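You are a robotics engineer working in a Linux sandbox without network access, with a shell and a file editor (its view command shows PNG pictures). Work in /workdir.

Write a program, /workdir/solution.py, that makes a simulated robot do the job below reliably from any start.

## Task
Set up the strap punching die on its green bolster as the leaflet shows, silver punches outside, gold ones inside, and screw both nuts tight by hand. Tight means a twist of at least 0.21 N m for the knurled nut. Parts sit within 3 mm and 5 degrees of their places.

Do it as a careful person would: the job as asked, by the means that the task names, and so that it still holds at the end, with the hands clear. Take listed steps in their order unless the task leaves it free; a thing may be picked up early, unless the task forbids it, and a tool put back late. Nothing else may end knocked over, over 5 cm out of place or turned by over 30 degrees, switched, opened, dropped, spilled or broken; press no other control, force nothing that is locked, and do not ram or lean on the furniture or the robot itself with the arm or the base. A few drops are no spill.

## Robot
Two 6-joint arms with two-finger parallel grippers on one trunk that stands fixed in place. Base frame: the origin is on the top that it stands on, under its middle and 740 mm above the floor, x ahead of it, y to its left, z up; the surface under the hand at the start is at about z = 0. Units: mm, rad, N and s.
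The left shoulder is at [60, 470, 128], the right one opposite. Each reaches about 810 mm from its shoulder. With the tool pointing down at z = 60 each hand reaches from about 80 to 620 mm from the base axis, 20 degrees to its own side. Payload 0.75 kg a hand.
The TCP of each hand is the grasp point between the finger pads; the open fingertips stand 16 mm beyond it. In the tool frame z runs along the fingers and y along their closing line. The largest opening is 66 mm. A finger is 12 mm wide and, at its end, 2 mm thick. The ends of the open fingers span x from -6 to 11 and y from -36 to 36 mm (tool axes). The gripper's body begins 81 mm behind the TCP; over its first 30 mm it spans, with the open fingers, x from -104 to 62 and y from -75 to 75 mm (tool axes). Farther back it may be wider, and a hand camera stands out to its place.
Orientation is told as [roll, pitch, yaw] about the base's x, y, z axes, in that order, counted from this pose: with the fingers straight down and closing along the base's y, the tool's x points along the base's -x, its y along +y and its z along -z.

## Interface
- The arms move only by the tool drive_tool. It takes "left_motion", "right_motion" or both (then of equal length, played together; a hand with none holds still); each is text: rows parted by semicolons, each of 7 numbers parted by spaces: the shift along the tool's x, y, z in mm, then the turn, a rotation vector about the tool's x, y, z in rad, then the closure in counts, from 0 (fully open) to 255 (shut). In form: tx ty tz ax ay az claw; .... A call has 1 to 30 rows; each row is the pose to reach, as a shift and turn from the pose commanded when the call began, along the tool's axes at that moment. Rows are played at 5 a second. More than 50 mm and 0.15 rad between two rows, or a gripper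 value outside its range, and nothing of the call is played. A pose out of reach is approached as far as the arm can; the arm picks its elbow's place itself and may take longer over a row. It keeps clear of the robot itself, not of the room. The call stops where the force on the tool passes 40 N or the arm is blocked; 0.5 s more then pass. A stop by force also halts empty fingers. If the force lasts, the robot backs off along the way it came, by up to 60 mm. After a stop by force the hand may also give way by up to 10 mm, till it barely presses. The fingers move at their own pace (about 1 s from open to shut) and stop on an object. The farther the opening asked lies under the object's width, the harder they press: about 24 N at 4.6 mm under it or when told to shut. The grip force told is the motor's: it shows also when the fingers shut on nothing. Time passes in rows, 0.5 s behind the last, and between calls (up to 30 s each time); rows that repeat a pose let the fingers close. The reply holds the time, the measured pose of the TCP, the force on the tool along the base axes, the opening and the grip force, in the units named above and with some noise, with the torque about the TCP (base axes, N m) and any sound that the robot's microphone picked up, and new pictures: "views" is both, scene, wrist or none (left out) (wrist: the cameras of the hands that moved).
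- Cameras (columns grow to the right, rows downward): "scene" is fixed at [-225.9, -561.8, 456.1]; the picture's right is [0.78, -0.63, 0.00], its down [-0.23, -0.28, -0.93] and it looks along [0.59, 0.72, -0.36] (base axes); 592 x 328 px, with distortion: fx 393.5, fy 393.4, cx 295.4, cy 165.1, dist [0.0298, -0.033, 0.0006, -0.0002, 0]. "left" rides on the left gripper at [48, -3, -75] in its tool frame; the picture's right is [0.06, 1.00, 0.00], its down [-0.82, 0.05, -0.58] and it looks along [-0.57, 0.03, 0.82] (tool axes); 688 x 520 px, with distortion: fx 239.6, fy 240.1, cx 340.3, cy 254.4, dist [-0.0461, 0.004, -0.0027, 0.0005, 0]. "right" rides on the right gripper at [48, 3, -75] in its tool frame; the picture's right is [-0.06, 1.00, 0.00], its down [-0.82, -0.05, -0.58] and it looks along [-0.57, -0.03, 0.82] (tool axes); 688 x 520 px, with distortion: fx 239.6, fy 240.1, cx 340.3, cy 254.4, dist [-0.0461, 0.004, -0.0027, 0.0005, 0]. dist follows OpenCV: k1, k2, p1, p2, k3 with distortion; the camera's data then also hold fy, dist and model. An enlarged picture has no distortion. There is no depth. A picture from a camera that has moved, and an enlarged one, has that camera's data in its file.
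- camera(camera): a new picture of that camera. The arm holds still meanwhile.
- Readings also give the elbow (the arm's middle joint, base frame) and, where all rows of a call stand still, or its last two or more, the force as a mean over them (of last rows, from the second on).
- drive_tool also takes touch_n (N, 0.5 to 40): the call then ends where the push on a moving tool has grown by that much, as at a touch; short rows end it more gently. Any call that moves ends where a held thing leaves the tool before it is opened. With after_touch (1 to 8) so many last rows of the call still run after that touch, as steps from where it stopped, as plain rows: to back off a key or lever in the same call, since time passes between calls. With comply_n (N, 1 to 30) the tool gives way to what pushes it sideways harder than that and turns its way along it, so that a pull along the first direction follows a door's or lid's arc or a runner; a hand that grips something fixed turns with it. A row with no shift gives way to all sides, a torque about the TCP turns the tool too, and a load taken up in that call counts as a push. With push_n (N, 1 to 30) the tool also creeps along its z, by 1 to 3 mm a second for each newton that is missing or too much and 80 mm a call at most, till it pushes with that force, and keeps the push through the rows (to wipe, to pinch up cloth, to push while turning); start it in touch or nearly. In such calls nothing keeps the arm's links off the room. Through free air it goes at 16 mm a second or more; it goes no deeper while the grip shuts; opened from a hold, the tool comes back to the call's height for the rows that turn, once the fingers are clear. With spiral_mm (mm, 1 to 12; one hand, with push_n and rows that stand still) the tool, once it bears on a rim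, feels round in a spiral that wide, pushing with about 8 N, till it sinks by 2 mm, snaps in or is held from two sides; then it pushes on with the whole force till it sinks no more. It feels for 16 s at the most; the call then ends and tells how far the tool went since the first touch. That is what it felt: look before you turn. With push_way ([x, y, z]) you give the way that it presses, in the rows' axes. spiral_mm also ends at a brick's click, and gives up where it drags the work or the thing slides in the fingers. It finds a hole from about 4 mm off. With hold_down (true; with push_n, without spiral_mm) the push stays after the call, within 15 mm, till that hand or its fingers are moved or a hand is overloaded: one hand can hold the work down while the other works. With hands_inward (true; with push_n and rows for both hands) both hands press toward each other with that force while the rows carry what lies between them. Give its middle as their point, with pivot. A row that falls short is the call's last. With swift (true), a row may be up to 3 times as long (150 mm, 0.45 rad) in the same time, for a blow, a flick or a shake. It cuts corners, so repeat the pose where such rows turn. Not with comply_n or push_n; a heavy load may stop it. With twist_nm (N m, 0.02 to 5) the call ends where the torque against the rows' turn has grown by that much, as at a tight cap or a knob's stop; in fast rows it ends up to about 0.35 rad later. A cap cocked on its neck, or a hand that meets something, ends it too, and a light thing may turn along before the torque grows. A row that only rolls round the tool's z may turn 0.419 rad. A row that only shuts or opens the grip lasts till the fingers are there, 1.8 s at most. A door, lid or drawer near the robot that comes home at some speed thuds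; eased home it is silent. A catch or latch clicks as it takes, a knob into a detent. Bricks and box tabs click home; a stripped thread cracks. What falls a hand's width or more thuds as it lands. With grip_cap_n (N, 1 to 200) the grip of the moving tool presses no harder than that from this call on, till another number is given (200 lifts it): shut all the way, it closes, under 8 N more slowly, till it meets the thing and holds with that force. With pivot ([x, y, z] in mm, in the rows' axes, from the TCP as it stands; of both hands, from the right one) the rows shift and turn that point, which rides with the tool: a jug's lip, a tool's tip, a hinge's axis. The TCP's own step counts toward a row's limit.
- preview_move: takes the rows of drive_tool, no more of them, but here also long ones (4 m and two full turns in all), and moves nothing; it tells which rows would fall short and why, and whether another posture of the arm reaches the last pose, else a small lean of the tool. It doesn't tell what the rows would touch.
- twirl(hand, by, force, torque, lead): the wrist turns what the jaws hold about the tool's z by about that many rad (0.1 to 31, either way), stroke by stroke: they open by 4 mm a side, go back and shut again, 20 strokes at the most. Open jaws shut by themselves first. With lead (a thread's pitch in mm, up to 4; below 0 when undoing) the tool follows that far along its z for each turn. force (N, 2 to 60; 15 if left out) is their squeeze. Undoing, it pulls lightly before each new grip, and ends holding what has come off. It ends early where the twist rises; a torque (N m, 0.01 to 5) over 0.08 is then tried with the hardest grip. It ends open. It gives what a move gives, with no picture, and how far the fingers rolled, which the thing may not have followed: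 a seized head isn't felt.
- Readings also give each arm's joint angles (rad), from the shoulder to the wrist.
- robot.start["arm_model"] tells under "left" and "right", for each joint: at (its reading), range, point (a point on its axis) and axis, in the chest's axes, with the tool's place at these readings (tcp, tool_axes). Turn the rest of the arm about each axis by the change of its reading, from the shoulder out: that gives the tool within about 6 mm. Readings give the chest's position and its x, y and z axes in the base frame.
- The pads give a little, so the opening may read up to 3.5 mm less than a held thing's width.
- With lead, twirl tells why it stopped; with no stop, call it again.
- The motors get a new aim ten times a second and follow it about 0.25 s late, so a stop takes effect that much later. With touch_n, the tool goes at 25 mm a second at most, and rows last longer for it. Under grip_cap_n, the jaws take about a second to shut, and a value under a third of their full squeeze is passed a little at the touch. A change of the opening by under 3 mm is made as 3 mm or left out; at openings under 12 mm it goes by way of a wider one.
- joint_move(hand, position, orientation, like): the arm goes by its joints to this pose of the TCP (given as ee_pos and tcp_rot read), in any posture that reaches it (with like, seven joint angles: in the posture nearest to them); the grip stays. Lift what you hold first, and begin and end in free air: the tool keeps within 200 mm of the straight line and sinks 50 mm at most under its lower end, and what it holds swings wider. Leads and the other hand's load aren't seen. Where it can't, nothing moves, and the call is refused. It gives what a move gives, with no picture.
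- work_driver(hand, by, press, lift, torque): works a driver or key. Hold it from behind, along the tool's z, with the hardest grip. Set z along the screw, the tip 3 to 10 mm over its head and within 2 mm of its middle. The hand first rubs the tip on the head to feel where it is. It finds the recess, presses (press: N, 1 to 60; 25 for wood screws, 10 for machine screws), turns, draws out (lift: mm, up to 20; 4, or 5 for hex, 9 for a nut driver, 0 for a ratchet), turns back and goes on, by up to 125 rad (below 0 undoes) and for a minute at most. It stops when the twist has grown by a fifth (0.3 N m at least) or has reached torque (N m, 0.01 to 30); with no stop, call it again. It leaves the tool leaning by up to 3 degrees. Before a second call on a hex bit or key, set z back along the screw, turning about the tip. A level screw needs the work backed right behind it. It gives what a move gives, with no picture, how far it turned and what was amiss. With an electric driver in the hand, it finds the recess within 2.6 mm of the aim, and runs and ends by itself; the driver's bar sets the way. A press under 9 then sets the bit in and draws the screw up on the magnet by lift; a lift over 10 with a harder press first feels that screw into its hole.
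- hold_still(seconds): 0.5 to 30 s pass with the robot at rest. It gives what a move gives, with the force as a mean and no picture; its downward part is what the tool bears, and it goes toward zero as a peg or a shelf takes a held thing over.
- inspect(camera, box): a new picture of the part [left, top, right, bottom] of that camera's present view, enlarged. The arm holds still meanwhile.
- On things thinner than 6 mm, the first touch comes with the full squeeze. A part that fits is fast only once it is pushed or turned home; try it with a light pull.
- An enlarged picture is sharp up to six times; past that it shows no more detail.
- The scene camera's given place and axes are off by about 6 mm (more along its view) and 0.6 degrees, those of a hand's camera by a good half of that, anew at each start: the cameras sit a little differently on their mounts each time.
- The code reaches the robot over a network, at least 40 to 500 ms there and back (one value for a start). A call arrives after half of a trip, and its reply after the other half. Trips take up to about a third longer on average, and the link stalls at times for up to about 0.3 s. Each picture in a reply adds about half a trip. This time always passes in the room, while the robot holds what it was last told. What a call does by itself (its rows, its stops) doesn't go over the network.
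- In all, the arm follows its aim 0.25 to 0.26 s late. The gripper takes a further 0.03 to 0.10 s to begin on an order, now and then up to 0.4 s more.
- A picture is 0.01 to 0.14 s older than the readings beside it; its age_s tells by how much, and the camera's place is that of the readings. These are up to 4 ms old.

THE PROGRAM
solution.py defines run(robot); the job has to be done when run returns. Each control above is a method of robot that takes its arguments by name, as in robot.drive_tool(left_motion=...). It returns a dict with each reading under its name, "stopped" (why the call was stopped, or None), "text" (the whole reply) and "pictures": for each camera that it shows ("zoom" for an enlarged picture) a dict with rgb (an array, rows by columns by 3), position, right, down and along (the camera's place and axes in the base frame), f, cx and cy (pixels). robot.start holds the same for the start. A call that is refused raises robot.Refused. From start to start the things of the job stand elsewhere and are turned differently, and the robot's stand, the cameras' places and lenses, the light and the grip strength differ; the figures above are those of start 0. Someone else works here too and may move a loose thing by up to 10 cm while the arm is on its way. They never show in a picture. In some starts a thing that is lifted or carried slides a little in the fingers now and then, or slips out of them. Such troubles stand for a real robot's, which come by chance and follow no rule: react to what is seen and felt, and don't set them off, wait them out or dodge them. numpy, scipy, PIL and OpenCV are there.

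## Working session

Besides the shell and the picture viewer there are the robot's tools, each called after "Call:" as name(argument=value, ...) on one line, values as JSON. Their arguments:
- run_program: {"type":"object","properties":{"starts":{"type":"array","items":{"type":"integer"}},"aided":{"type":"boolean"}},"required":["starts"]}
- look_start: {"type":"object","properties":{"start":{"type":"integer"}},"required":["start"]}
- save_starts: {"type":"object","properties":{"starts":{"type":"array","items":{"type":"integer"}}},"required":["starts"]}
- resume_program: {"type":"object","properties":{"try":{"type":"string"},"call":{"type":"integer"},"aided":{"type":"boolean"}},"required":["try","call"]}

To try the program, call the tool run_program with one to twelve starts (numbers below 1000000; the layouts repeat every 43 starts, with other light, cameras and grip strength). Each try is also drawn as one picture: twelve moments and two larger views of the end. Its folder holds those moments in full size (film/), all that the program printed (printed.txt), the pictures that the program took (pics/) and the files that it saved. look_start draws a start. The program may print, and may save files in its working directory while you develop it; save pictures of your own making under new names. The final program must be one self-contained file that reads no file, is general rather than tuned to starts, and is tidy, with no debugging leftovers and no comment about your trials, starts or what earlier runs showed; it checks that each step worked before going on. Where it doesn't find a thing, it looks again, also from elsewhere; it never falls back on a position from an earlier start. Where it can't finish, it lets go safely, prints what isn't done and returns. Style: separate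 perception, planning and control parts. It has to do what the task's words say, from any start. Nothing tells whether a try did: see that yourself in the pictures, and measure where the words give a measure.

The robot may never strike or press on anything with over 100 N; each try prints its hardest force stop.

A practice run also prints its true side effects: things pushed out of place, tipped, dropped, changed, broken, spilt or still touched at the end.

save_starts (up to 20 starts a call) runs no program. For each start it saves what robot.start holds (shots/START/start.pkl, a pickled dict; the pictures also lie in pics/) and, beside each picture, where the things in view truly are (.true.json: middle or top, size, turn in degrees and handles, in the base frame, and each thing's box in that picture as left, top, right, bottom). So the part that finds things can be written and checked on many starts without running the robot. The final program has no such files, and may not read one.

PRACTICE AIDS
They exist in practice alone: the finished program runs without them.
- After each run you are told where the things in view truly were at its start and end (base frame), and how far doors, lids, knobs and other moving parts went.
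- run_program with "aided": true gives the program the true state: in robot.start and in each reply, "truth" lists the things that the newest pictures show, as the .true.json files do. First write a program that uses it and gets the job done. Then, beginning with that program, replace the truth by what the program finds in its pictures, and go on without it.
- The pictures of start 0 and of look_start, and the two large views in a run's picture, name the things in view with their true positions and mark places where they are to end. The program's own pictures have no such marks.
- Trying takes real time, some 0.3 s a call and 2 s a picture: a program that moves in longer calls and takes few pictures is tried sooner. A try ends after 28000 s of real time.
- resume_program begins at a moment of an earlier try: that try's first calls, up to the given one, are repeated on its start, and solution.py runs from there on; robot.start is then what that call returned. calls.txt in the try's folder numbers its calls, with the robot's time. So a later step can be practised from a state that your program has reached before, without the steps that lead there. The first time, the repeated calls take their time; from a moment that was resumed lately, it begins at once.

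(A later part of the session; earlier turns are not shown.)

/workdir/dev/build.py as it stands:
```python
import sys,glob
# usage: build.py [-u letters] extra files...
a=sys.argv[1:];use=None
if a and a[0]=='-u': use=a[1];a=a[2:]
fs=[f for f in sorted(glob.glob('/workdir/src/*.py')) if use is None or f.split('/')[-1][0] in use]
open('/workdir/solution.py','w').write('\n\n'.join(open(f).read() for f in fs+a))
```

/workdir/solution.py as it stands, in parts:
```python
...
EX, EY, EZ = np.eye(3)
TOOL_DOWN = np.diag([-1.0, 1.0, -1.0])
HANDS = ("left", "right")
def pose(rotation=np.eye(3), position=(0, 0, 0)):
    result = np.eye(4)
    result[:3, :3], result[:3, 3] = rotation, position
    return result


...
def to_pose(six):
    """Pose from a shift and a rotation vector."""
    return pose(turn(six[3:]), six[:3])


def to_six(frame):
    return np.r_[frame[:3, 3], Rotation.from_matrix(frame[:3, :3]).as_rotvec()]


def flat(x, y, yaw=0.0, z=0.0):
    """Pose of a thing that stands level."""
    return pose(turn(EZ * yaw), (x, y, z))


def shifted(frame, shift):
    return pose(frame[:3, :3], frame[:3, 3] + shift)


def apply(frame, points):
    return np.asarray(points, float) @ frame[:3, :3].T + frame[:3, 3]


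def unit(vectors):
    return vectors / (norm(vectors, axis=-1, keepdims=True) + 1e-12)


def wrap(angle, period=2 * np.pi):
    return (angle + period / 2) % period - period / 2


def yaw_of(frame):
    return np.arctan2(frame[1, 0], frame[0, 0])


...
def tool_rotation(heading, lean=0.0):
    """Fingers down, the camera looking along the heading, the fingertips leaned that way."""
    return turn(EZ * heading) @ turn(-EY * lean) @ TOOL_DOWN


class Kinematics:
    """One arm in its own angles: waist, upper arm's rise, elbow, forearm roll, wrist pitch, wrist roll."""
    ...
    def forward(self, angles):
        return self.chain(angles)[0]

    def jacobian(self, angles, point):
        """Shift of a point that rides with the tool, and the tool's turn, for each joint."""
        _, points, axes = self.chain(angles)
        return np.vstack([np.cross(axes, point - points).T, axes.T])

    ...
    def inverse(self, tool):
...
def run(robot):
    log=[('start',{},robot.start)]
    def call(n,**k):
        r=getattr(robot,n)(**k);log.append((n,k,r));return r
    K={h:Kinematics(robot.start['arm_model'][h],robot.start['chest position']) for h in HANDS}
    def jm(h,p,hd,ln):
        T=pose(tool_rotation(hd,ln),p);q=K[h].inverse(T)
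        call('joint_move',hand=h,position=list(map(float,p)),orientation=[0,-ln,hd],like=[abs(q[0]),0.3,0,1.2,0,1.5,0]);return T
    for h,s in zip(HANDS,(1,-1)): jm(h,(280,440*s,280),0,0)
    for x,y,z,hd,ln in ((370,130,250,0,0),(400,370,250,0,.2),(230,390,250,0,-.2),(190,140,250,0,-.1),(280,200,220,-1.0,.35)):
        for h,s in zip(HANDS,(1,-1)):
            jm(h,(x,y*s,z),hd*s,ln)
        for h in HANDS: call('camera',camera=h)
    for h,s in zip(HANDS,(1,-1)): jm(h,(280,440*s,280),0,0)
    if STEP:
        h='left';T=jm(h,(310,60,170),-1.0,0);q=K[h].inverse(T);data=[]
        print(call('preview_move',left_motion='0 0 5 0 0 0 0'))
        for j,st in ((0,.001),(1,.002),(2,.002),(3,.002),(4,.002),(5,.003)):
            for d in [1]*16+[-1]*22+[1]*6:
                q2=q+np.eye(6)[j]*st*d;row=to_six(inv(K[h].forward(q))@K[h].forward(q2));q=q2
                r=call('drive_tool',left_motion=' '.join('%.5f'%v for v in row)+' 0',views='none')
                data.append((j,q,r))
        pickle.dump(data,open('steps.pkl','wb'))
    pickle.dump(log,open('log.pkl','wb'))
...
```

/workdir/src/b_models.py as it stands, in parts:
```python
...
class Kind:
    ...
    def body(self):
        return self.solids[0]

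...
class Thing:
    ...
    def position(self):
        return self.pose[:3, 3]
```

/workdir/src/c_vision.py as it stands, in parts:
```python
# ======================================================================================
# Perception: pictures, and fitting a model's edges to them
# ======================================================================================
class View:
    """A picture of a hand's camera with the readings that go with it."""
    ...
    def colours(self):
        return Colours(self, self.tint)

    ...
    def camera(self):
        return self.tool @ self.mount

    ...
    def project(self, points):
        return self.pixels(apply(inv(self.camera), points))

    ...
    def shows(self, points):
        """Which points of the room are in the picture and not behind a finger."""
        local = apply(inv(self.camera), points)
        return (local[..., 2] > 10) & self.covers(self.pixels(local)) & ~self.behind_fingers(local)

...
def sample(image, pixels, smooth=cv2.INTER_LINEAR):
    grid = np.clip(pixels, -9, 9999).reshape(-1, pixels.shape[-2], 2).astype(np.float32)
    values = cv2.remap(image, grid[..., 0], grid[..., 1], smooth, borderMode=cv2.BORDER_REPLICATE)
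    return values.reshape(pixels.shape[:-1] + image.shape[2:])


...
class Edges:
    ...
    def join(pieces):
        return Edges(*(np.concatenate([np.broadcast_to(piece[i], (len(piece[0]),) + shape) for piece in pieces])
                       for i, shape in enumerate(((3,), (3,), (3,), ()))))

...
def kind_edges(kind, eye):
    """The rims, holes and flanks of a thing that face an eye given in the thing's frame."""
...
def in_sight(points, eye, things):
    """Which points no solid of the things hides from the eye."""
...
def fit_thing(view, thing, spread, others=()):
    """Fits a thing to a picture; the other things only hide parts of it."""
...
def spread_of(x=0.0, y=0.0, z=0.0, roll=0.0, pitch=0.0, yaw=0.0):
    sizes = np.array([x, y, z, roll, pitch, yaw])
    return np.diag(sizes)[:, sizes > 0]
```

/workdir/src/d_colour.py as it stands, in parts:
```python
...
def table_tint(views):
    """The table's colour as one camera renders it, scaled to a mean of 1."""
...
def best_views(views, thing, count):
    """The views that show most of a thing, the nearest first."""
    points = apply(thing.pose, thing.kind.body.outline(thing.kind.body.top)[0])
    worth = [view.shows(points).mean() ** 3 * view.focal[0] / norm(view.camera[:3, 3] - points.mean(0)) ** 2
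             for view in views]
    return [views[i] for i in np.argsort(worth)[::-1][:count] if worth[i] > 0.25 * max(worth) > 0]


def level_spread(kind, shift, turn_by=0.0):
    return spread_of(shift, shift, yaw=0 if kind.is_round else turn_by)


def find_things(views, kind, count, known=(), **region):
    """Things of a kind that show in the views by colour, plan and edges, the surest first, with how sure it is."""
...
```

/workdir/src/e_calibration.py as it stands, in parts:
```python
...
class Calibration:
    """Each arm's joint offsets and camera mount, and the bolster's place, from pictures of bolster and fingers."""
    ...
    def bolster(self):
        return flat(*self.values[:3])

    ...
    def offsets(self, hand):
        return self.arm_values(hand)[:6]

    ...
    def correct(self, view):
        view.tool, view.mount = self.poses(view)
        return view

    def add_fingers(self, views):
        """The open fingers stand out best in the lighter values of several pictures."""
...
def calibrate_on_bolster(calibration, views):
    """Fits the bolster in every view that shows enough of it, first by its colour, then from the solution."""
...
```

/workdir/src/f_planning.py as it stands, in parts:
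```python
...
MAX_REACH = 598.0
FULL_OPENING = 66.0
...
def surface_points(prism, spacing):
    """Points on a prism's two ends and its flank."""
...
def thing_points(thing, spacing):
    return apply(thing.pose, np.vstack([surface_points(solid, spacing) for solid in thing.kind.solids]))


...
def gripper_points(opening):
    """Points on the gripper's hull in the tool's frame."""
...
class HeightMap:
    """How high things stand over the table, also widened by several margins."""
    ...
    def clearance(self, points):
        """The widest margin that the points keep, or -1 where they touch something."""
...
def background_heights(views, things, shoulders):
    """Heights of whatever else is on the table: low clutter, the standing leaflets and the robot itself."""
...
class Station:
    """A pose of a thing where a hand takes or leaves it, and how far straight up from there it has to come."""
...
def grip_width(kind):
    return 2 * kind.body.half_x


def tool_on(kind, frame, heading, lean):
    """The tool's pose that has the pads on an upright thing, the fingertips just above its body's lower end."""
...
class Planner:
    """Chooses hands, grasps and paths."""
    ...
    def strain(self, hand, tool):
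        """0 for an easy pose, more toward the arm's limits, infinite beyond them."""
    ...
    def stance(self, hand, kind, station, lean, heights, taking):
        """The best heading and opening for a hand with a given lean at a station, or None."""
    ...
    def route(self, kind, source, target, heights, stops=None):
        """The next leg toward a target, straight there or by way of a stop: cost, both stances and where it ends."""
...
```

```bash
cd /workdir; cat > src/g_control.py <<'E'
# ======================================================================================
# Control
# ======================================================================================


class Setback(Exception):
    """A step did not work out as planned."""


def eased(count):
    share = np.arange(1, count + 1) / count
    return share * share * (3 - 2 * share)


def between(start, end, share):
    step = to_six(inv(start) @ end)
    return start @ to_pose(step * share)


class Arm:
    """Moves one hand to true poses, making up for the joints' offsets, sag and friction."""

    SAG = np.array([0, 40, 28, 45, 28, 0]) * 1e-6
    FRICTION = np.array([2.0, 11, 8, 3.5, 4, 4.7]) * 1e-3
    SHAKE = np.array([8.0, 26, 26, 16, 16, 16]) * 1e-3
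    SHOULDER = np.eye(6)[1]

    def __init__(self, robot, hand, kinematics, calibration):
        self.robot, self.hand, self.kinematics, self.calibration = robot, hand, kinematics, calibration
        self.reading = dict(robot.start)
        self.claw = 0
        self.tint = np.ones(3)
        self.bias = np.zeros(6)
        self.command = self.aim = None

    def call(self, name, **arguments):
        reply = getattr(self.robot, name)(**arguments)
        self.reading.update(reply)
        return reply

    @property
    def read_tool(self):
        rotation = Rotation.from_euler("xyz", self.reading[f"{self.hand}_tcp_rot"]).as_matrix() @ TOOL_DOWN
        return pose(rotation, self.reading[f"{self.hand}_ee_pos"])

    @property
    def angles(self):
        return self.kinematics.inverse(self.read_tool) + self.calibration.offsets(self.hand)

    @property
    def tool(self):
        return self.kinematics.forward(self.angles)

    @property
    def opening(self):
        return self.reading[f"{self.hand}_grip_width"]

    def look(self):
        picture = self.call("camera", camera=self.hand)["pictures"][self.hand]
        view = View(picture, self.hand, self.kinematics.inverse(self.read_tool), self.read_tool, self.opening)
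        view.tint = self.tint
        return self.calibration.correct(view)

    def order_for(self, angles):
        """The pose to command so that the joints, but for friction, come to rest at these true angles."""
        lever = self.kinematics.jacobian(angles, self.kinematics.forward(angles)[:3, 3])[2]
        return self.kinematics.forward(angles - self.calibration.offsets(self.hand) + self.SAG * lever + self.bias)

    def anchor(self):
        """Makes the commanded pose known again; the hand must be in free air."""
        self.aim = self.angles
        self.command = self.order_for(self.aim)
        self.call("joint_move", hand=self.hand, position=self.command[:3, 3].tolist(),
                  orientation=Rotation.from_matrix(self.command[:3, :3] @ TOOL_DOWN).as_euler("xyz").tolist(),
                  like=list(self.reading[f"{self.hand}_joint angles"]))

    def lose_track(self):
        """After a call that moved the hand on its own, the command is taken to be where the hand is."""
        self.aim = self.angles
        self.command = self.order_for(self.aim)

    def rows(self, orders):
        steps = (to_six(inv(self.command) @ order) for order in orders)
        return ";".join(" ".join(f"{value:.5f}" for value in step) + f" {self.claw}" for step in steps)

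    def play(self, orders, **options):
        for start in range(0, len(orders), 20):
            batch = orders[start:start + 20]
            reply = self.call("drive_tool", **{f"{self.hand}_motion": self.rows(batch)}, views="none", **options)
            self.command = batch[-1]
            if reply["stopped"]:
                self.lose_track()
                raise Setback(f"the {self.hand} arm was stopped: {reply['stopped']}")

    def follow(self, path):
        """Moves through true joint angles, each joint led by its friction the way it is going."""
        steps = np.diff([self.aim, *path], axis=0)
        lead, orders = np.zeros(6), []
        for angles, step in zip(path, steps):
            lead = np.clip(lead + 3 * step, -self.FRICTION, self.FRICTION)
            orders.append(self.order_for(angles + lead))
        self.aim = path[-1]
        self.play(orders)

    def line(self, start, end, speed):
        """Joint angles along a straight line, at most so many mm a row apart."""
        step = to_six(inv(start) @ end)
        count = int(np.ceil(1.5 * max(norm(step[:3]) / speed, norm(step[3:]) / 0.1, 1)))
        return [self.kinematics.inverse(between(start, end, share)) for share in eased(count)]

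    def sweep(self, start, end):
        """Joint angles on the direct way between two postures."""
        tools = [self.kinematics.forward(start + share * (end - start)) for share in np.linspace(0, 1, 9)]
        steps = np.array([to_six(inv(a) @ b) for a, b in zip(tools, tools[1:])])
        count = int(np.ceil(12 * max(norm(steps[:, :3], axis=1).max() / 38, norm(steps[:, 3:], axis=1).max() / 0.12, 0.1)))
        return [start + share * (end - start) for share in eased(count)]

    def within_reach(self, tool):
        """The pose, drawn in toward the shoulder as far as is needed."""
        wrist = self.kinematics.wrist(tool)
        excess = norm(wrist[:2]) - np.sqrt(max(MAX_REACH ** 2 - wrist[2] ** 2, 1e4))
        return shifted(tool, -max(excess, 0) * unit(wrist * (1, 1, 0)))

    def glide(self, tool, speed=20.0):
        self.follow(self.line(self.kinematics.forward(self.aim), self.within_reach(tool), speed))

    def travel(self, goal, heights=None, load=None):
        """Up, across at the lowest height that is clear for the hand and the points of its load, and down."""
        start, goal = self.kinematics.forward(self.aim), self.within_reach(goal)
        hull = np.vstack([gripper_points(FULL_OPENING)] + ([] if load is None else [load]))
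        for level in np.arange(max(start[2, 3], goal[2, 3]), 340, 12):
            ends = [self.within_reach(shifted(tool, EZ * (level - tool[2, 3]))) for tool in (start, goal)]
            across = self.sweep(*(self.kinematics.inverse(end) for end in ends))
            if heights is None or all(heights.clearance(apply(self.kinematics.forward(angles), hull) - 12 * EZ) >= 18
                                      for angles in across):
                break
        up, down = (self.line(a, b, 30) if norm(a[:3, 3] - b[:3, 3]) > 0.5 else []
                    for a, b in ((start, ends[0]), (ends[1], goal)))
        self.follow(up + across + down)

    def steady(self, angles=None, size=1.0):
        """Eases the joints out of their friction with a dying wiggle, and learns from where they come to rest."""
        self.aim = self.aim if angles is None else angles
        shares = np.linspace(1, 0.12, 13) * (-1.0) ** np.arange(13)
        self.play([self.order_for(self.aim + share * size * self.SHAKE) for share in np.r_[0.5, -shares, 0]])

    def learn(self, gain=0.6):
        self.bias = np.clip(self.bias + gain * (self.aim - self.angles), -0.03, 0.03)

    def settle(self, tolerance=1.5):
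        for _ in range(3):
            self.steady()
            miss = self.kinematics.forward(self.aim)[:3, 3] - self.tool[:3, 3]
            self.learn()
            if norm(miss * (1, 1, 0.5)) < tolerance:
                break

    def raised(self, angles, height):
        """The posture with the shoulder alone turned, so that the tool comes up by about this much."""
        lever = self.kinematics.jacobian(angles, self.kinematics.forward(angles)[:3, 3])[2, 1]
        return angles + self.SHOULDER * height / lever

    def dip(self, depth):
        """Lowers the tool by the shoulder alone, which leaves the other joints where they have settled."""
        self.follow([self.raised(self.aim, -depth * share) for share in np.linspace(0.2, 1, 5)])

    def set_opening(self, width):
        self.claw = int(np.clip(round(255 * (1 - width / FULL_OPENING)), 0, 255))

    def move_fingers(self, width):
        self.set_opening(width)
        self.play([self.command] * 3)
E
cat > src/h_job.py <<'E'
# ======================================================================================
# The job
# ======================================================================================


@dataclass(eq=False)
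class Seat:
    """Where a part belongs, in the bolster's frame, and the height at which it begins to go in or on."""
    kind: Kind
    x: float
    y: float
    z: float
    entry: float
    slack: float
    drop: float = 0.0
    part: Thing = None


def die_steps():
    """The leaflet's steps in their order."""
    def on_pillars(kind, z, slack, drop=0.0):
        return [Seat(kind, 0, side * PILLAR_Y, z, STUD_TOP, slack, drop) for side in SIDES]

    def in_plate(kind, y):
        return [Seat(kind, 0, side * y, 30, 50, 0.6) for side in SIDES]

    return [[Seat(PAD, 0, 0, POCKET_FLOOR, BOLSTER_TOP, 0.5)],
            [Seat(PEG, x, y, 8, BOLSTER_TOP, 0.6) for x, y in PEG_HOLES],
            on_pillars(BUSH, BOLSTER_TOP, 1.5, 12),
            [Seat(PLATE, 0, 0, 38, STUD_TOP, 1.2)],
            in_plate(GOLD_PUNCH, INNER_Y),
            in_plate(SILVER_PUNCH, OUTER_Y),
            on_pillars(SPRING, 50, 1.5),
            [Seat(BAR, 0, 0, 90, STUD_TOP, 1.2)],
            on_pillars(NUT, 100, 0.6)]


def carried(frame):
    """Turns a small shift and turn, told in a frame, into the same motion told in the frame that holds it."""
    rotation, result = frame[:3, :3], np.zeros((6, 6))
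    result[:3, :3] = result[3:, 3:] = rotation
    result[:3, 3:] = np.cross(frame[:3, 3], rotation.T).T
    return result


def trace(*a, **k):
    pass


class Job:
    SURVEY = ((370, 130, 250, 0), (400, 370, 250, 0.2), (230, 390, 250, -0.2), (190, 140, 250, -0.1))
    HOVER = 9.0

    def __init__(self, robot):
        start = robot.start
        kinematics = {hand: Kinematics(start["arm_model"][hand], start["chest position"]) for hand in HANDS}
        self.calibration = Calibration(kinematics)
        self.planner = Planner(kinematics)
        self.arms = {hand: Arm(robot, hand, kinematics[hand], self.calibration) for hand in HANDS}
        self.steps = die_steps()
        self.things, self.background, self.bolster, self.working = [], None, None, None

    def heights(self, without=None):
        return HeightMap(self.background, [thing for thing in self.things if thing is not without])

    def park(self, arm):
        arm.set_opening(FULL_OPENING)
        side = SIDES[HANDS.index(arm.hand)]
        arm.travel(pose(tool_rotation(0), (260, 440 * side, 260)), self.heights() if self.things else None)

    def use(self, hand):
        if self.working not in (None, hand):
            self.park(self.arms[self.working])
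        self.working = hand
        return self.arms[hand]

    def look_from(self, hand, tool):
        arm = self.use(hand)
        arm.travel(tool, self.heights() if self.things else None)
        return arm.look()

    def survey(self):
        for arm in self.arms.values():
            arm.anchor()
            self.park(arm)
        views = []
        for hand, side in zip(HANDS, SIDES):
            own = [self.look_from(hand, pose(tool_rotation(0, lean), (x, y * side, z))) for x, y, z, lean in self.SURVEY]
            self.calibration.add_fingers(own)
            self.arms[hand].tint = table_tint([self.calibration.correct(view) for view in own])
            for view in own:
                view.tint = self.arms[hand].tint
            views += own
        if not calibrate_on_bolster(self.calibration, views):
            raise Setback("the bolster was not found")
        for hand in HANDS[::-1]:
            for tool in self.planner.bolster_viewpoints(hand, self.calibration.bolster):
                views.append(self.look_from(hand, tool))
        calibrate_on_bolster(self.calibration, views)
        self.bolster = Thing(BOLSTER, self.calibration.bolster)
        things = [self.bolster]
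        for kind, count in ((STAND, 1), (PLATE, 1), (PAD, 1), (BAR, 1), (SPRING, 2), (BUSH, 2), (NUT, 2)):
            things += [thing for _, thing in find_things(views, kind, count + 5, things)[:count]]
        things += stand_contents(views, things[1])
        self.things = things
        self.background = background_heights(views, things, [arm.kinematics.shoulder for arm in self.arms.values()])
        trace("survey", views=views)

    def seat_pose(self, seat):
        return self.bolster.pose @ flat(seat.x, seat.y, 0, seat.z)

    def loose(self, kind):
        seated = [seat.part for step in self.steps for seat in step]
        return [thing for thing in self.things if thing.kind is kind and thing not in seated]

    def plan(self, part, seat):
        source = Station(part.pose, 54 - part.position[2] if part.kind.has_shank else 35)
        target = Station(self.seat_pose(seat), seat.entry + self.HOVER - seat.z, seat.drop)
        cost, take, leave, end = self.planner.route(part.kind, source, target, self.heights(part),
                                                    [] if part.kind.has_shank else None)
        return cost, take, leave, source, end, end is target

    def take(self, part, stance, source):
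        arm, kind = self.use(stance.hand), part.kind
        arm.set_opening(FULL_OPENING)
        arm.travel(shifted(stance.tool, EZ * 70), self.heights())
        view = arm.look()
        fit = fit_thing(view, part, level_spread(kind, 4, 0.04), self.things)
        trace("pick", view=view, things=[Thing(kind, fit.pose)], support=fit.support, moved=fit.pose[:3, 3] - part.position)
        if fit.support < 0.5:
            raise Setback(f"the {kind.name} is not where it was")
        heading = stance.heading + (0 if kind.is_round else wrap(yaw_of(fit.pose) - yaw_of(part.pose)))
        part.pose = fit.pose
        tool = tool_on(kind, part.pose, heading, stance.lean)
        arm.set_opening(stance.opening)
        arm.glide(shifted(tool, EZ * 30))
        arm.settle()
        arm.glide(tool, 12)
        trace("down", miss=arm.tool[:3, 3] - tool[:3, 3])
        arm.move_fingers(0)
        trace("grip", opening=arm.opening, miss=arm.tool[:3, 3] - tool[:3, 3])
        if abs(arm.opening - grip_width(kind) + 1.5) > 3:
            raise Setback(f"the fingers did not close on the {kind.name}")
        held = inv(arm.tool) @ part.pose
        held[1, 3] = 0
        arm.glide(shifted(tool, EZ * source.rise), 10)
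        return self.find_in_hand(arm.look(), kind, held)

    def find_in_hand(self, view, kind, held):
        spread = carried(inv(held) @ pose(position=(3, 0, 9))) @ spread_of(2.5, 0.7, 2.0, 0.015, 0.05, 0.012)
        fit = fit_thing(view, Thing(kind, view.tool @ held), spread)
        found = inv(view.tool) @ fit.pose
        trace("hand", view=view, things=[Thing(kind, fit.pose)], support=fit.support,
              change=to_six(pose(position=(-3, 0, -9)) @ found @ inv(held) @ pose(position=(3, 0, 9))) * [1, 1, 1, 57, 57, 57])
        return found if fit.support > 0.5 else held

    @staticmethod
    def tool_for(kind, held, frame, stance):
        """The tool's pose that brings a held thing to a pose, as near to the stance as the thing's symmetry allows."""
        planned = stance.tool[:3, :3] @ held[:3, :3]
        spin = wrap(np.arctan2(planned[1, 0] - planned[0, 1], planned[0, 0] + planned[1, 1]) - yaw_of(frame))
        spin = spin if kind.is_round else np.pi * round(spin / np.pi)
        return frame @ flat(0, 0, spin) @ inv(held)

    def load_points(self, kind, held):
        return thing_points(Thing(kind, held), 8.0)

    def set_down(self, part, held, stance, station):
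        arm = self.arms[stance.hand]
        tool = self.tool_for(part.kind, held, station.pose, stance)
        arm.travel(shifted(tool, EZ * 15), self.heights(part), self.load_points(part.kind, held))
        arm.glide(shifted(tool, -EZ * 2), 6)
        lying = arm.tool @ held
        part.pose = flat(*lying[:2, 3], yaw_of(lying))
        arm.move_fingers(stance.opening)
        arm.glide(shifted(tool, EZ * 45), 15)

    def seat_in_view(self, view, part, seat):
        """The seat's pose as this view has it."""
        others = [thing for thing in self.things if thing is not part] + [Thing(part.kind, part.pose)]
        fit = fit_thing(view, self.bolster, spread_of(1, 1, 0.8, 0.003, 0.003, 0.004), others)
        frame = fit.pose @ flat(seat.x, seat.y, 0, seat.z)
        shown = [Thing(BOLSTER, fit.pose)]
        if seat.kind in (GOLD_PUNCH, SILVER_PUNCH):
            plate = fit_thing(view, Thing(PLATE, fit.pose @ flat(0, 0, 0, 38)), spread_of(0.7, 0.7, yaw=0.006),
                              [thing for thing in others if thing.kind is not PLATE])
            frame = plate.pose @ flat(seat.x, seat.y, 0, seat.z - 38)
            shown.append(Thing(PLATE, plate.pose))
        trace("seat", view=view, things=shown, others=others, support=fit.support, off=frame[:3, 3] - self.seat_pose(seat)[:3, 3])
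        return frame

    def line_up(self, arm, part, held, stance, seat):
        """Hovers until the part, lowered by the shoulder alone, would meet its seat's entry."""
        kind = part.kind
        for attempt in range(5):
            view = arm.look()
            held = self.find_in_hand(view, kind, held)
            part.pose = view.tool @ held
            frame = self.seat_in_view(view, part, seat)
            entry = shifted(frame, EZ * (seat.entry - seat.z))
            goal = arm.kinematics.inverse(self.tool_for(kind, held, entry, stance))
            landing = arm.kinematics.forward(arm.raised(arm.angles, entry[2, 3] - part.position[2])) @ held
            miss = to_six(inv(arm.kinematics.forward(goal) @ held) @ landing)
            error = norm(miss[:2]) + (0 if kind.is_round else abs(miss[5]) * kind.body.half_y * 0.7)
            trace("line", error=error, miss=miss * [1, 1, 1, 57, 57, 57], dq=(arm.aim - arm.angles) * 1000)
            if error < seat.slack and norm(miss[3:5]) < 0.03 or attempt == 4:
                break
            arm.learn()
            arm.steady(arm.raised(goal, self.HOVER))
        return held, frame, part.position[2] - entry[2, 3]

    def insert(self, part, held, stance, seat):
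        arm, kind = self.arms[stance.hand], part.kind
        frame = self.seat_pose(seat)
        entry = self.tool_for(kind, held, shifted(frame, EZ * (seat.entry - seat.z)), stance)
        hover = arm.raised(arm.kinematics.inverse(entry), self.HOVER)
        arm.travel(arm.kinematics.forward(hover), self.heights(part), self.load_points(kind, held))
        arm.steady()
        arm.learn()
        arm.steady()
        for attempt in range(5):
            held, frame, height = self.line_up(arm, part, held, stance, seat)
            hover = arm.aim
            arm.dip(max(height, self.HOVER) + 7)
            depth = frame[2, 3] + seat.entry - seat.z - (arm.tool @ held)[2, 3]
            view = arm.look()
            trace("dip", depth=depth, force=arm.reading[arm.hand + "_force"], view=view, things=[Thing(kind, view.tool @ held)])
            if depth > 2.5:
                break
            arm.follow([(arm.aim + hover) / 2, hover])
            arm.steady()
        else:
            raise Setback(f"the {kind.name} would not go into place")
        if kind is NUT:
            return self.screw(arm, part, held, seat)
        tool = self.tool_for(kind, held, shifted(frame, EZ * (seat.drop or -2)), stance)
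        arm.glide(tool, 8)
        trace("home", miss=arm.tool[:3, 3] - tool[:3, 3], force=arm.reading[arm.hand + "_force"])
        arm.move_fingers(stance.opening)
        part.pose, seat.part = self.seat_pose(seat), part
        arm.glide(shifted(tool, EZ * max(45, seat.entry - seat.z)), 20)
        arm.move_fingers(FULL_OPENING)
        view = arm.look()
        fit = fit_thing(view, Thing(kind, self.seat_in_view(view, part, seat)), spread_of(1, 1, 2, 0.03, 0.03, 0.01),
                        [thing for thing in self.things if thing is not part])
        trace("check", view=view, things=[Thing(kind, fit.pose)], others=self.things, support=fit.support,
              off=to_six(inv(part.pose) @ fit.pose) * [1, 1, 1, 57, 57, 57])

    def screw(self, arm, part, held, seat):
        pass

    def run(self):
        self.survey()
        self.assemble()

    def assemble(self):
        for step in self.steps:
            while any(seat.part is None for seat in step):
                seats = [seat for seat in step if seat.part is None]
                options = [[(self.plan(part, seat), part, seat) for part, seat in zip(parts, seats)]
                           for parts in itertools.permutations(self.loose(step[0].kind), len(seats))]
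                chosen = min(options, key=lambda option: sum(min(plan[0], 1e3) for plan, _, _ in option))
                (cost, take, leave, source, end, final), part, seat = min(chosen, key=lambda each: each[0][0])
                trace("plan", kind=part.kind.name, y=seat.y, cost=cost, final=final,
                      how=take and (take.hand, round(take.heading, 2), round(leave.heading, 2), round(take.lean, 2)))
                if take is None:
                    raise Setback(f"the {part.kind.name} cannot be reached")
                held = self.take(part, take, source)
                if final:
                    self.insert(part, held, leave, seat)
                else:
                    self.set_down(part, held, leave, end)


def run(robot):
    Job(robot).run()
E
cat >> src/f_planning.py <<'E'

    def bolster_viewpoints(self, hand, bolster):
        """Poses from which a hand's camera sees the bolster from close by and from several sides."""
        arm, tools = self.kinematics[hand], []
        toward = unit((bolster[:3, 3] - arm.shoulder) * (1, 1, 0))
        bearing = np.arctan2(toward[1], toward[0])
        for swing, lean, along in ((0, 0.3, 0), (1.6, 0, -50), (-1.6, 0, 40), (0.7, 0.1, 60), (-0.8, 0.2, -40)):
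            for back, extra in itertools.product(range(0, 300, 20), (0, 0.2, 0.4)):
                rotation = tool_rotation(bearing + swing * (1 - extra * 2), lean + extra)
                sight = rotation @ unit(np.array([-0.18, 0, 1]))
                middle = apply(bolster, (0, along, BOLSTER_TOP)) - toward * back * 0.5
                tool = pose(rotation, middle - sight * 235 / -sight[2] - rotation @ (48, 0, -75))
                tool[2, 3] = max(tool[2, 3], 175)
                if np.isfinite(self.strain(hand, tool)) and tool[0, 3] < 420:
                    tools.append(tool)
                    break
        return tools
E
cat >> src/d_colour.py <<'E'


def head_colour(views, thing, colour):
    """How much of a colour a thing's body shows, glare left aside."""
    total = weight = 0.0
    for view in views:
        points = apply(thing.pose, surface_points(thing.kind.body, 2.0)[None] * (0.6, 0.6, 1))
        pixels = view.project(points)
        usable = view.shows(points) * (1 - sample(view.colours.glare, pixels))
        total += np.sum(usable * sample(view.colours.maps[colour], pixels))
        weight += usable.sum()
    return total / (weight + 1e-6)


def stand_contents(views, stand):
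    """The two silver punches, two pegs and two gold punches in the stand, told apart by colour and head."""
    slots = []
    for x, y in STAND_HOLES:
        punch = Thing(GOLD_PUNCH, stand.pose @ flat(x, y, 0, 5))
        peg = Thing(PEG, stand.pose @ flat(x, y, 0, 30))
        near = best_views(views, punch, 4)
        punch_fit, peg_fit = (np.mean([fit_thing(view, thing, level_spread(PEG, 1.5), [stand]).support for view in near])
                              for thing in (punch, peg))
        slots.append((head_colour(near, punch, "gold"), peg_fit - punch_fit, punch.pose, peg.pose))
        trace("slot", gold=slots[-1][0], peg=peg_fit, punch=punch_fit, at=punch.position)
    slots.sort(key=lambda slot: slot[0])
    golden = sorted(slots[2:], key=lambda slot: slot[1])
    return ([Thing(SILVER_PUNCH, slot[2]) for slot in slots[:2]] + [Thing(GOLD_PUNCH, slot[2]) for slot in golden[:2]]
            + [Thing(PEG, slot[3]) for slot in golden[2:]])
E
cat > dev/harness.py <<'E'
import pickle,time,traceback,os
np.set_printoptions(precision=2,suppress=True,linewidth=200)
DEV=dict(n=0,job=None,clock=0,truth={})
def _dots(v,things,others):
    k=2;im=cv2.resize(np.ascontiguousarray(v.rgb[...,::-1]).astype(np.uint8),None,fx=k,fy=k,interpolation=cv2.INTER_CUBIC);eye=v.camera[:3,3]
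    for t in things:
        P=apply(t.pose,kind_edges(t.kind,apply(inv(t.pose),eye)).points);P=P[v.shows(P)]
        if len(P): P=P[in_sight(P,eye,list(things)+[o for o in others if norm(o.position-t.position)>6 or o.kind is not t.kind])]
        for u in v.project(P): cv2.circle(im,tuple(int(a) for a in ((u+.5)*k-.5)*16),12,(255,0,255),-1,cv2.LINE_AA,4)
    return im
def _vd(v): return {a:b for a,b in v.__dict__.items() if a!='colours'}
def _td(ts): return [(t.kind.name,t.pose.copy()) for t in ts]
def trace(tag,view=None,things=(),others=(),views=None,**k):
    DEV['n']+=1;n=DEV['n']
    f=lambda x:'%.2f'%x if isinstance(x,float) else str(x)
    with open('trace.txt','a') as o: o.write('%d c%d t%.0f %s '%(n,DEV.get('calls',0),DEV['clock'],tag)+' '.join(a+'='+f(b) for a,b in k.items())+'\n')
    if view is not None:
        os.makedirs('dbg',exist_ok=True)
        cv2.imwrite('dbg_%03d_%s.jpg'%(n,tag),_dots(view,things,others)[:800],[1,90])
        pickle.dump(dict(view=_vd(view),things=_td(things),others=_td(others),all=_td(DEV['job'].things),k=k),open('dbg_%03d_%s.pkl'%(n,tag),'wb'))
    if views is not None: pickle.dump(dict(views=[_vd(v) for v in views],all=_td(DEV['job'].things),values=DEV['job'].calibration.values,bg=DEV['job'].background),open('dbg_%03d_%s.pkl'%(n,tag),'wb'))
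    if tag=='plan':
        j=DEV['job'];st=dict(things=_td(j.things),bg=j.background,values=j.calibration.values,working=j.working,seats=[j.things.index(s.part) if s.part in j.things else None for t in j.steps for s in t],arms={h:{a:getattr(x,a) for a in('claw','tint','bias','command','aim')} for h,x in j.arms.items()},start={a:b for a,b in DEV['start'].items() if a!='pictures'})
        pickle.dump(st,open('state_%d.pkl'%DEV.get('calls',0),'wb'))
class Spy:
    def __init__(s,r): s.r=r;s.start=r.start;s.Refused=r.Refused
    def __getattr__(s,n):
        def f(**k):
            DEV['calls']=DEV.get('calls',0)+1
            r=getattr(s.r,n)(**k);DEV['clock']=r.get('clock',DEV['clock'])
            with open('replies.txt','a') as o: o.write('== %d %s %s\n%s\n'%(DEV['calls'],n,{a:(b if len(str(b))<80 else '..') for a,b in k.items()},r['text'][:1500]))
            return r
        return f
KINDS={k.name:k for k in(BOLSTER,STAND,PAD,PLATE,BAR,BUSH,SPRING,NUT,PEG,GOLD_PUNCH,SILVER_PUNCH)}
def restore(robot,path):
    st=pickle.load(open(path,'rb'));spy=Spy(robot);spy.start=DEV['start']={**st['start'],**robot.start,'arm_model':st['start']['arm_model']};j=DEV['job']=Job(spy);DEV['calls']=int(path.split('_')[-1][:-4])
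    j.things=[Thing(KINDS[n],p) for n,p in st['things']];j.bolster=j.things[0];j.background=st['bg'];j.calibration.values=st['values'];j.working=st['working']
    for s,i in zip([s for t in j.steps for s in t],st['seats']): s.part=None if i is None else j.things[i]
    for h,x in j.arms.items(): x.__dict__.update(st['arms'][h])
    return j
def run(robot):
    t0=time.time()
    try:
        if RESUME: restore(robot,RESUME).assemble()
        else: DEV['start']=robot.start;DEV['job']=Job(Spy(robot));DEV['job'].run()
    except Exception as e: print(traceback.format_exc()[-500:])
    print('real %.0f s'%(time.time()-t0))
RESUME=None
E
python3 - <<'E'
s=open('/workdir/src/h_job.py').read()
s=s.replace('''    def screw(self, arm, part, held, seat):
        pass
''','''    def screw(self, arm, part, held, seat):
        raise Setback("nut")
''')
open('/workdir/src/h_job.py','w').write(s)
E
python3 dev/build.py dev/harness.py; python3 -c "import ast;ast.parse(open('solution.py').read())"
```

```text
(no output)
```

Call:
run_program(starts=[7,2])

```text
start 7: the program ran to its end; ended at 182 s after 59 calls; force stops 0; side effects: pd pad is still touched; picture: runs/008_start7/film.png
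truly, at the start (base frame, mm): cutting pad middle [169.0, 20.0, 6.0], turned -93.0 degrees; guide plate middle [450.0, 270.0, 6.0], turned 94.0 degrees; striker bar middle [445.0, -129.0, 5.0], turned -91.0 degrees; wide hole punch middle [354.0, -203.0, 34.0], turned -83.0 degrees; fine hole punch middle [359.0, -247.0, 34.0], turned -83.0 degrees; fine hole punch middle [304.0, -209.0, 34.0], turned -83.0 degrees; wide hole punch middle [314.0, -296.0, 34.0], turned -83.0 degrees; gauge peg middle [309.0, -253.0, 45.0], turned -83.0 degrees; spacer bush middle [402.0, 90.0, 8.0], turned 99.0 degrees; die spring middle [242.0, 344.0, 20.0], turned 52.0 degrees; gauge peg middle [364.0, -291.0, 45.0], turned -83.0 degrees; spacer bush middle [234.0, 136.0, 8.0], turned -56.0 degrees; die spring middle [80.0, 202.0, 20.0], turned -6.0 degrees; knurled nut middle [217.0, -181.0, 8.0], turned -33.0 degrees; knurled nut middle [270.0, -357.0, 8.0], turned 3.0 degrees; punch stand middle [334.0, -250.0, 22.0], turned -83.0 degrees
truly, at the end (base frame, mm): cutting pad middle [183.0, -46.0, 6.0], turned -93.0 degrees; guide plate middle [450.0, 270.0, 6.0], turned 94.0 degrees; striker bar middle [445.0, -129.0, 5.0], turned -91.0 degrees; wide hole punch middle [354.0, -203.0, 34.0], turned -83.0 degrees; fine hole punch middle [359.0, -247.0, 34.0], turned -83.0 degrees; fine hole punch middle [304.0, -209.0, 34.0], turned -83.0 degrees; wide hole punch middle [314.0, -296.0, 34.0], turned -83.0 degrees; gauge peg middle [309.0, -253.0, 45.0], turned -83.0 degrees; spacer bush middle [402.0, 90.0, 8.0], turned 99.0 degrees; gauge peg middle [364.0, -291.0, 45.0], turned -83.0 degrees; die spring middle [80.0, 202.0, 20.0], turned -6.0 degrees; knurled nut middle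 [217.0, -181.0, 8.0], turned -33.0 degrees; knurled nut middle [270.0, -357.0, 8.0], turned 3.0 degrees; punch stand middle [334.0, -250.0, 22.0], turned -83.0 degrees; leaflet middle [593.0, -93.0, 133.0], turned -86.0 degrees
un
    else: DEV['start']=robot.start;DEV['job']=Job(Spy(robot));DEV['job'].run()
                                                              ~~~~~~~~~~~~~~^^
  File "solution.py", line 1465, in run
    self.assemble()
    ~~~~~~~~~~~~~^^
  File "solution.py", line 1479, in assemble
    held = self.take(part, take, source)
  File "solution.py", line 1354, in take
    raise Setback(f"the fingers did not close on the {kind.name}")
<run_path>.Setback: the fingers did not close on the cutting pad

real 163 s

start 2: the program ran to its end; ended at 796 s after 348 calls; force stops 0; side effects: pd punch3 is still touched; picture: runs/008_start2/film.png
truly, at the start (base frame, mm): cutting pad middle [119.0, 119.0, 6.0], turned 106.0 degrees; guide plate middle [432.0, 261.0, 6.0], turned 97.0 degrees; striker bar middle [437.0, -124.0, 5.0], turned -82.0 degrees; wide hole punch middle [329.0, -141.0, 34.0], turned -98.0 degrees; fine hole punch middle [323.0, -184.0, 34.0], turned -98.0 degrees; fine hole punch middle [280.0, -134.0, 34.0], turned -98.0 degrees; wide hole punch middle [267.0, -221.0, 34.0], turned -98.0 degrees; gauge peg middle [274.0, -177.0, 45.0], turned -98.0 degrees; spacer bush middle [207.0, 38.0, 8.0], turned -163.0 degrees; die spring middle [239.0, 83.0, 20.0], turned 87.0 degrees; gauge peg middle [317.0, -228.0, 45.0], turned -98.0 degrees; spacer bush middle [400.0, 412.0, 8.0], turned -150.0 degrees; die spring middle [433.0, 32.0, 20.0], turned -59.0 degrees; knurled nut middle [47.0, -96.0,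 8.0], turned -19.0 degrees; knurled nut middle [294.0, -307.0, 8.0], turned 28.0 degrees; punch stand middle [298.0, -181.0, 22.0], turned -98.0 degrees
truly, at the end (base frame, mm): cutting pad middle [315.0, 40.0, 24.0], turned 90.0 degrees; guide plate middle [315.0, 40.0, 44.0], turned 90.0 degrees; striker bar middle [437.0, -124.0, 5.0], turned -82.0 degrees; wide hole punch middle [329.0, -141.0, 34.0], turned -98.0 degrees; fine hole punch middle [314.0, 23.0, 59.0], turned -85.0 degrees; fine hole punch middle [314.0, 55.0, 59.0], turned -49.0 degrees; wide hole punch middle [315.0, -8.0, 91.0], turned -54.0 degrees; gauge peg middle [357.0, 80.0, 23.0], turned 172.0 degrees; spacer bush middle [315.0, -48.0, 30.0], turned -146.0 degrees; die spring middle [239.0, 83.0, 20.0], turned 87.0 degrees; gauge peg middle [357.0, 0.0, 23.0], turned 142.0 degrees; die spring middle [433.0, 32.0, 20.0], turned -59.0 degrees; knurled nut middle [47.0, -96.0, 8.0], turned -19.0 degrees; knurled nut middle [294.0, -307.0, 8.0], turned 28.0 degrees; punch stand middle [298.0, -181.0, 22.0], turned -98.0 degrees; leaflet middle [599.0, 66.0, 133.0], turned -85.0 degrees
art;DEV['job']=Job(Spy(robot));DEV['job'].run()
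                                                              ~~~~~~~~~~~~~~^^
  File "solution.py", line 1465, in run
    self.assemble()
    ~~~~~~~~~~~~~^^
  File "solution.py", line 1481, in assemble
    self.insert(part, held, leave, seat)
    ~~~~~~~~~~~^^^^^^^^^^^^^^^^^^^^^^^^^
  File "solution.py", line 1444, in insert
    raise Setback(f"the {kind.name} would not go into place")
<run_path>.Setback: the silver punch would not go into place

real 826 s
```

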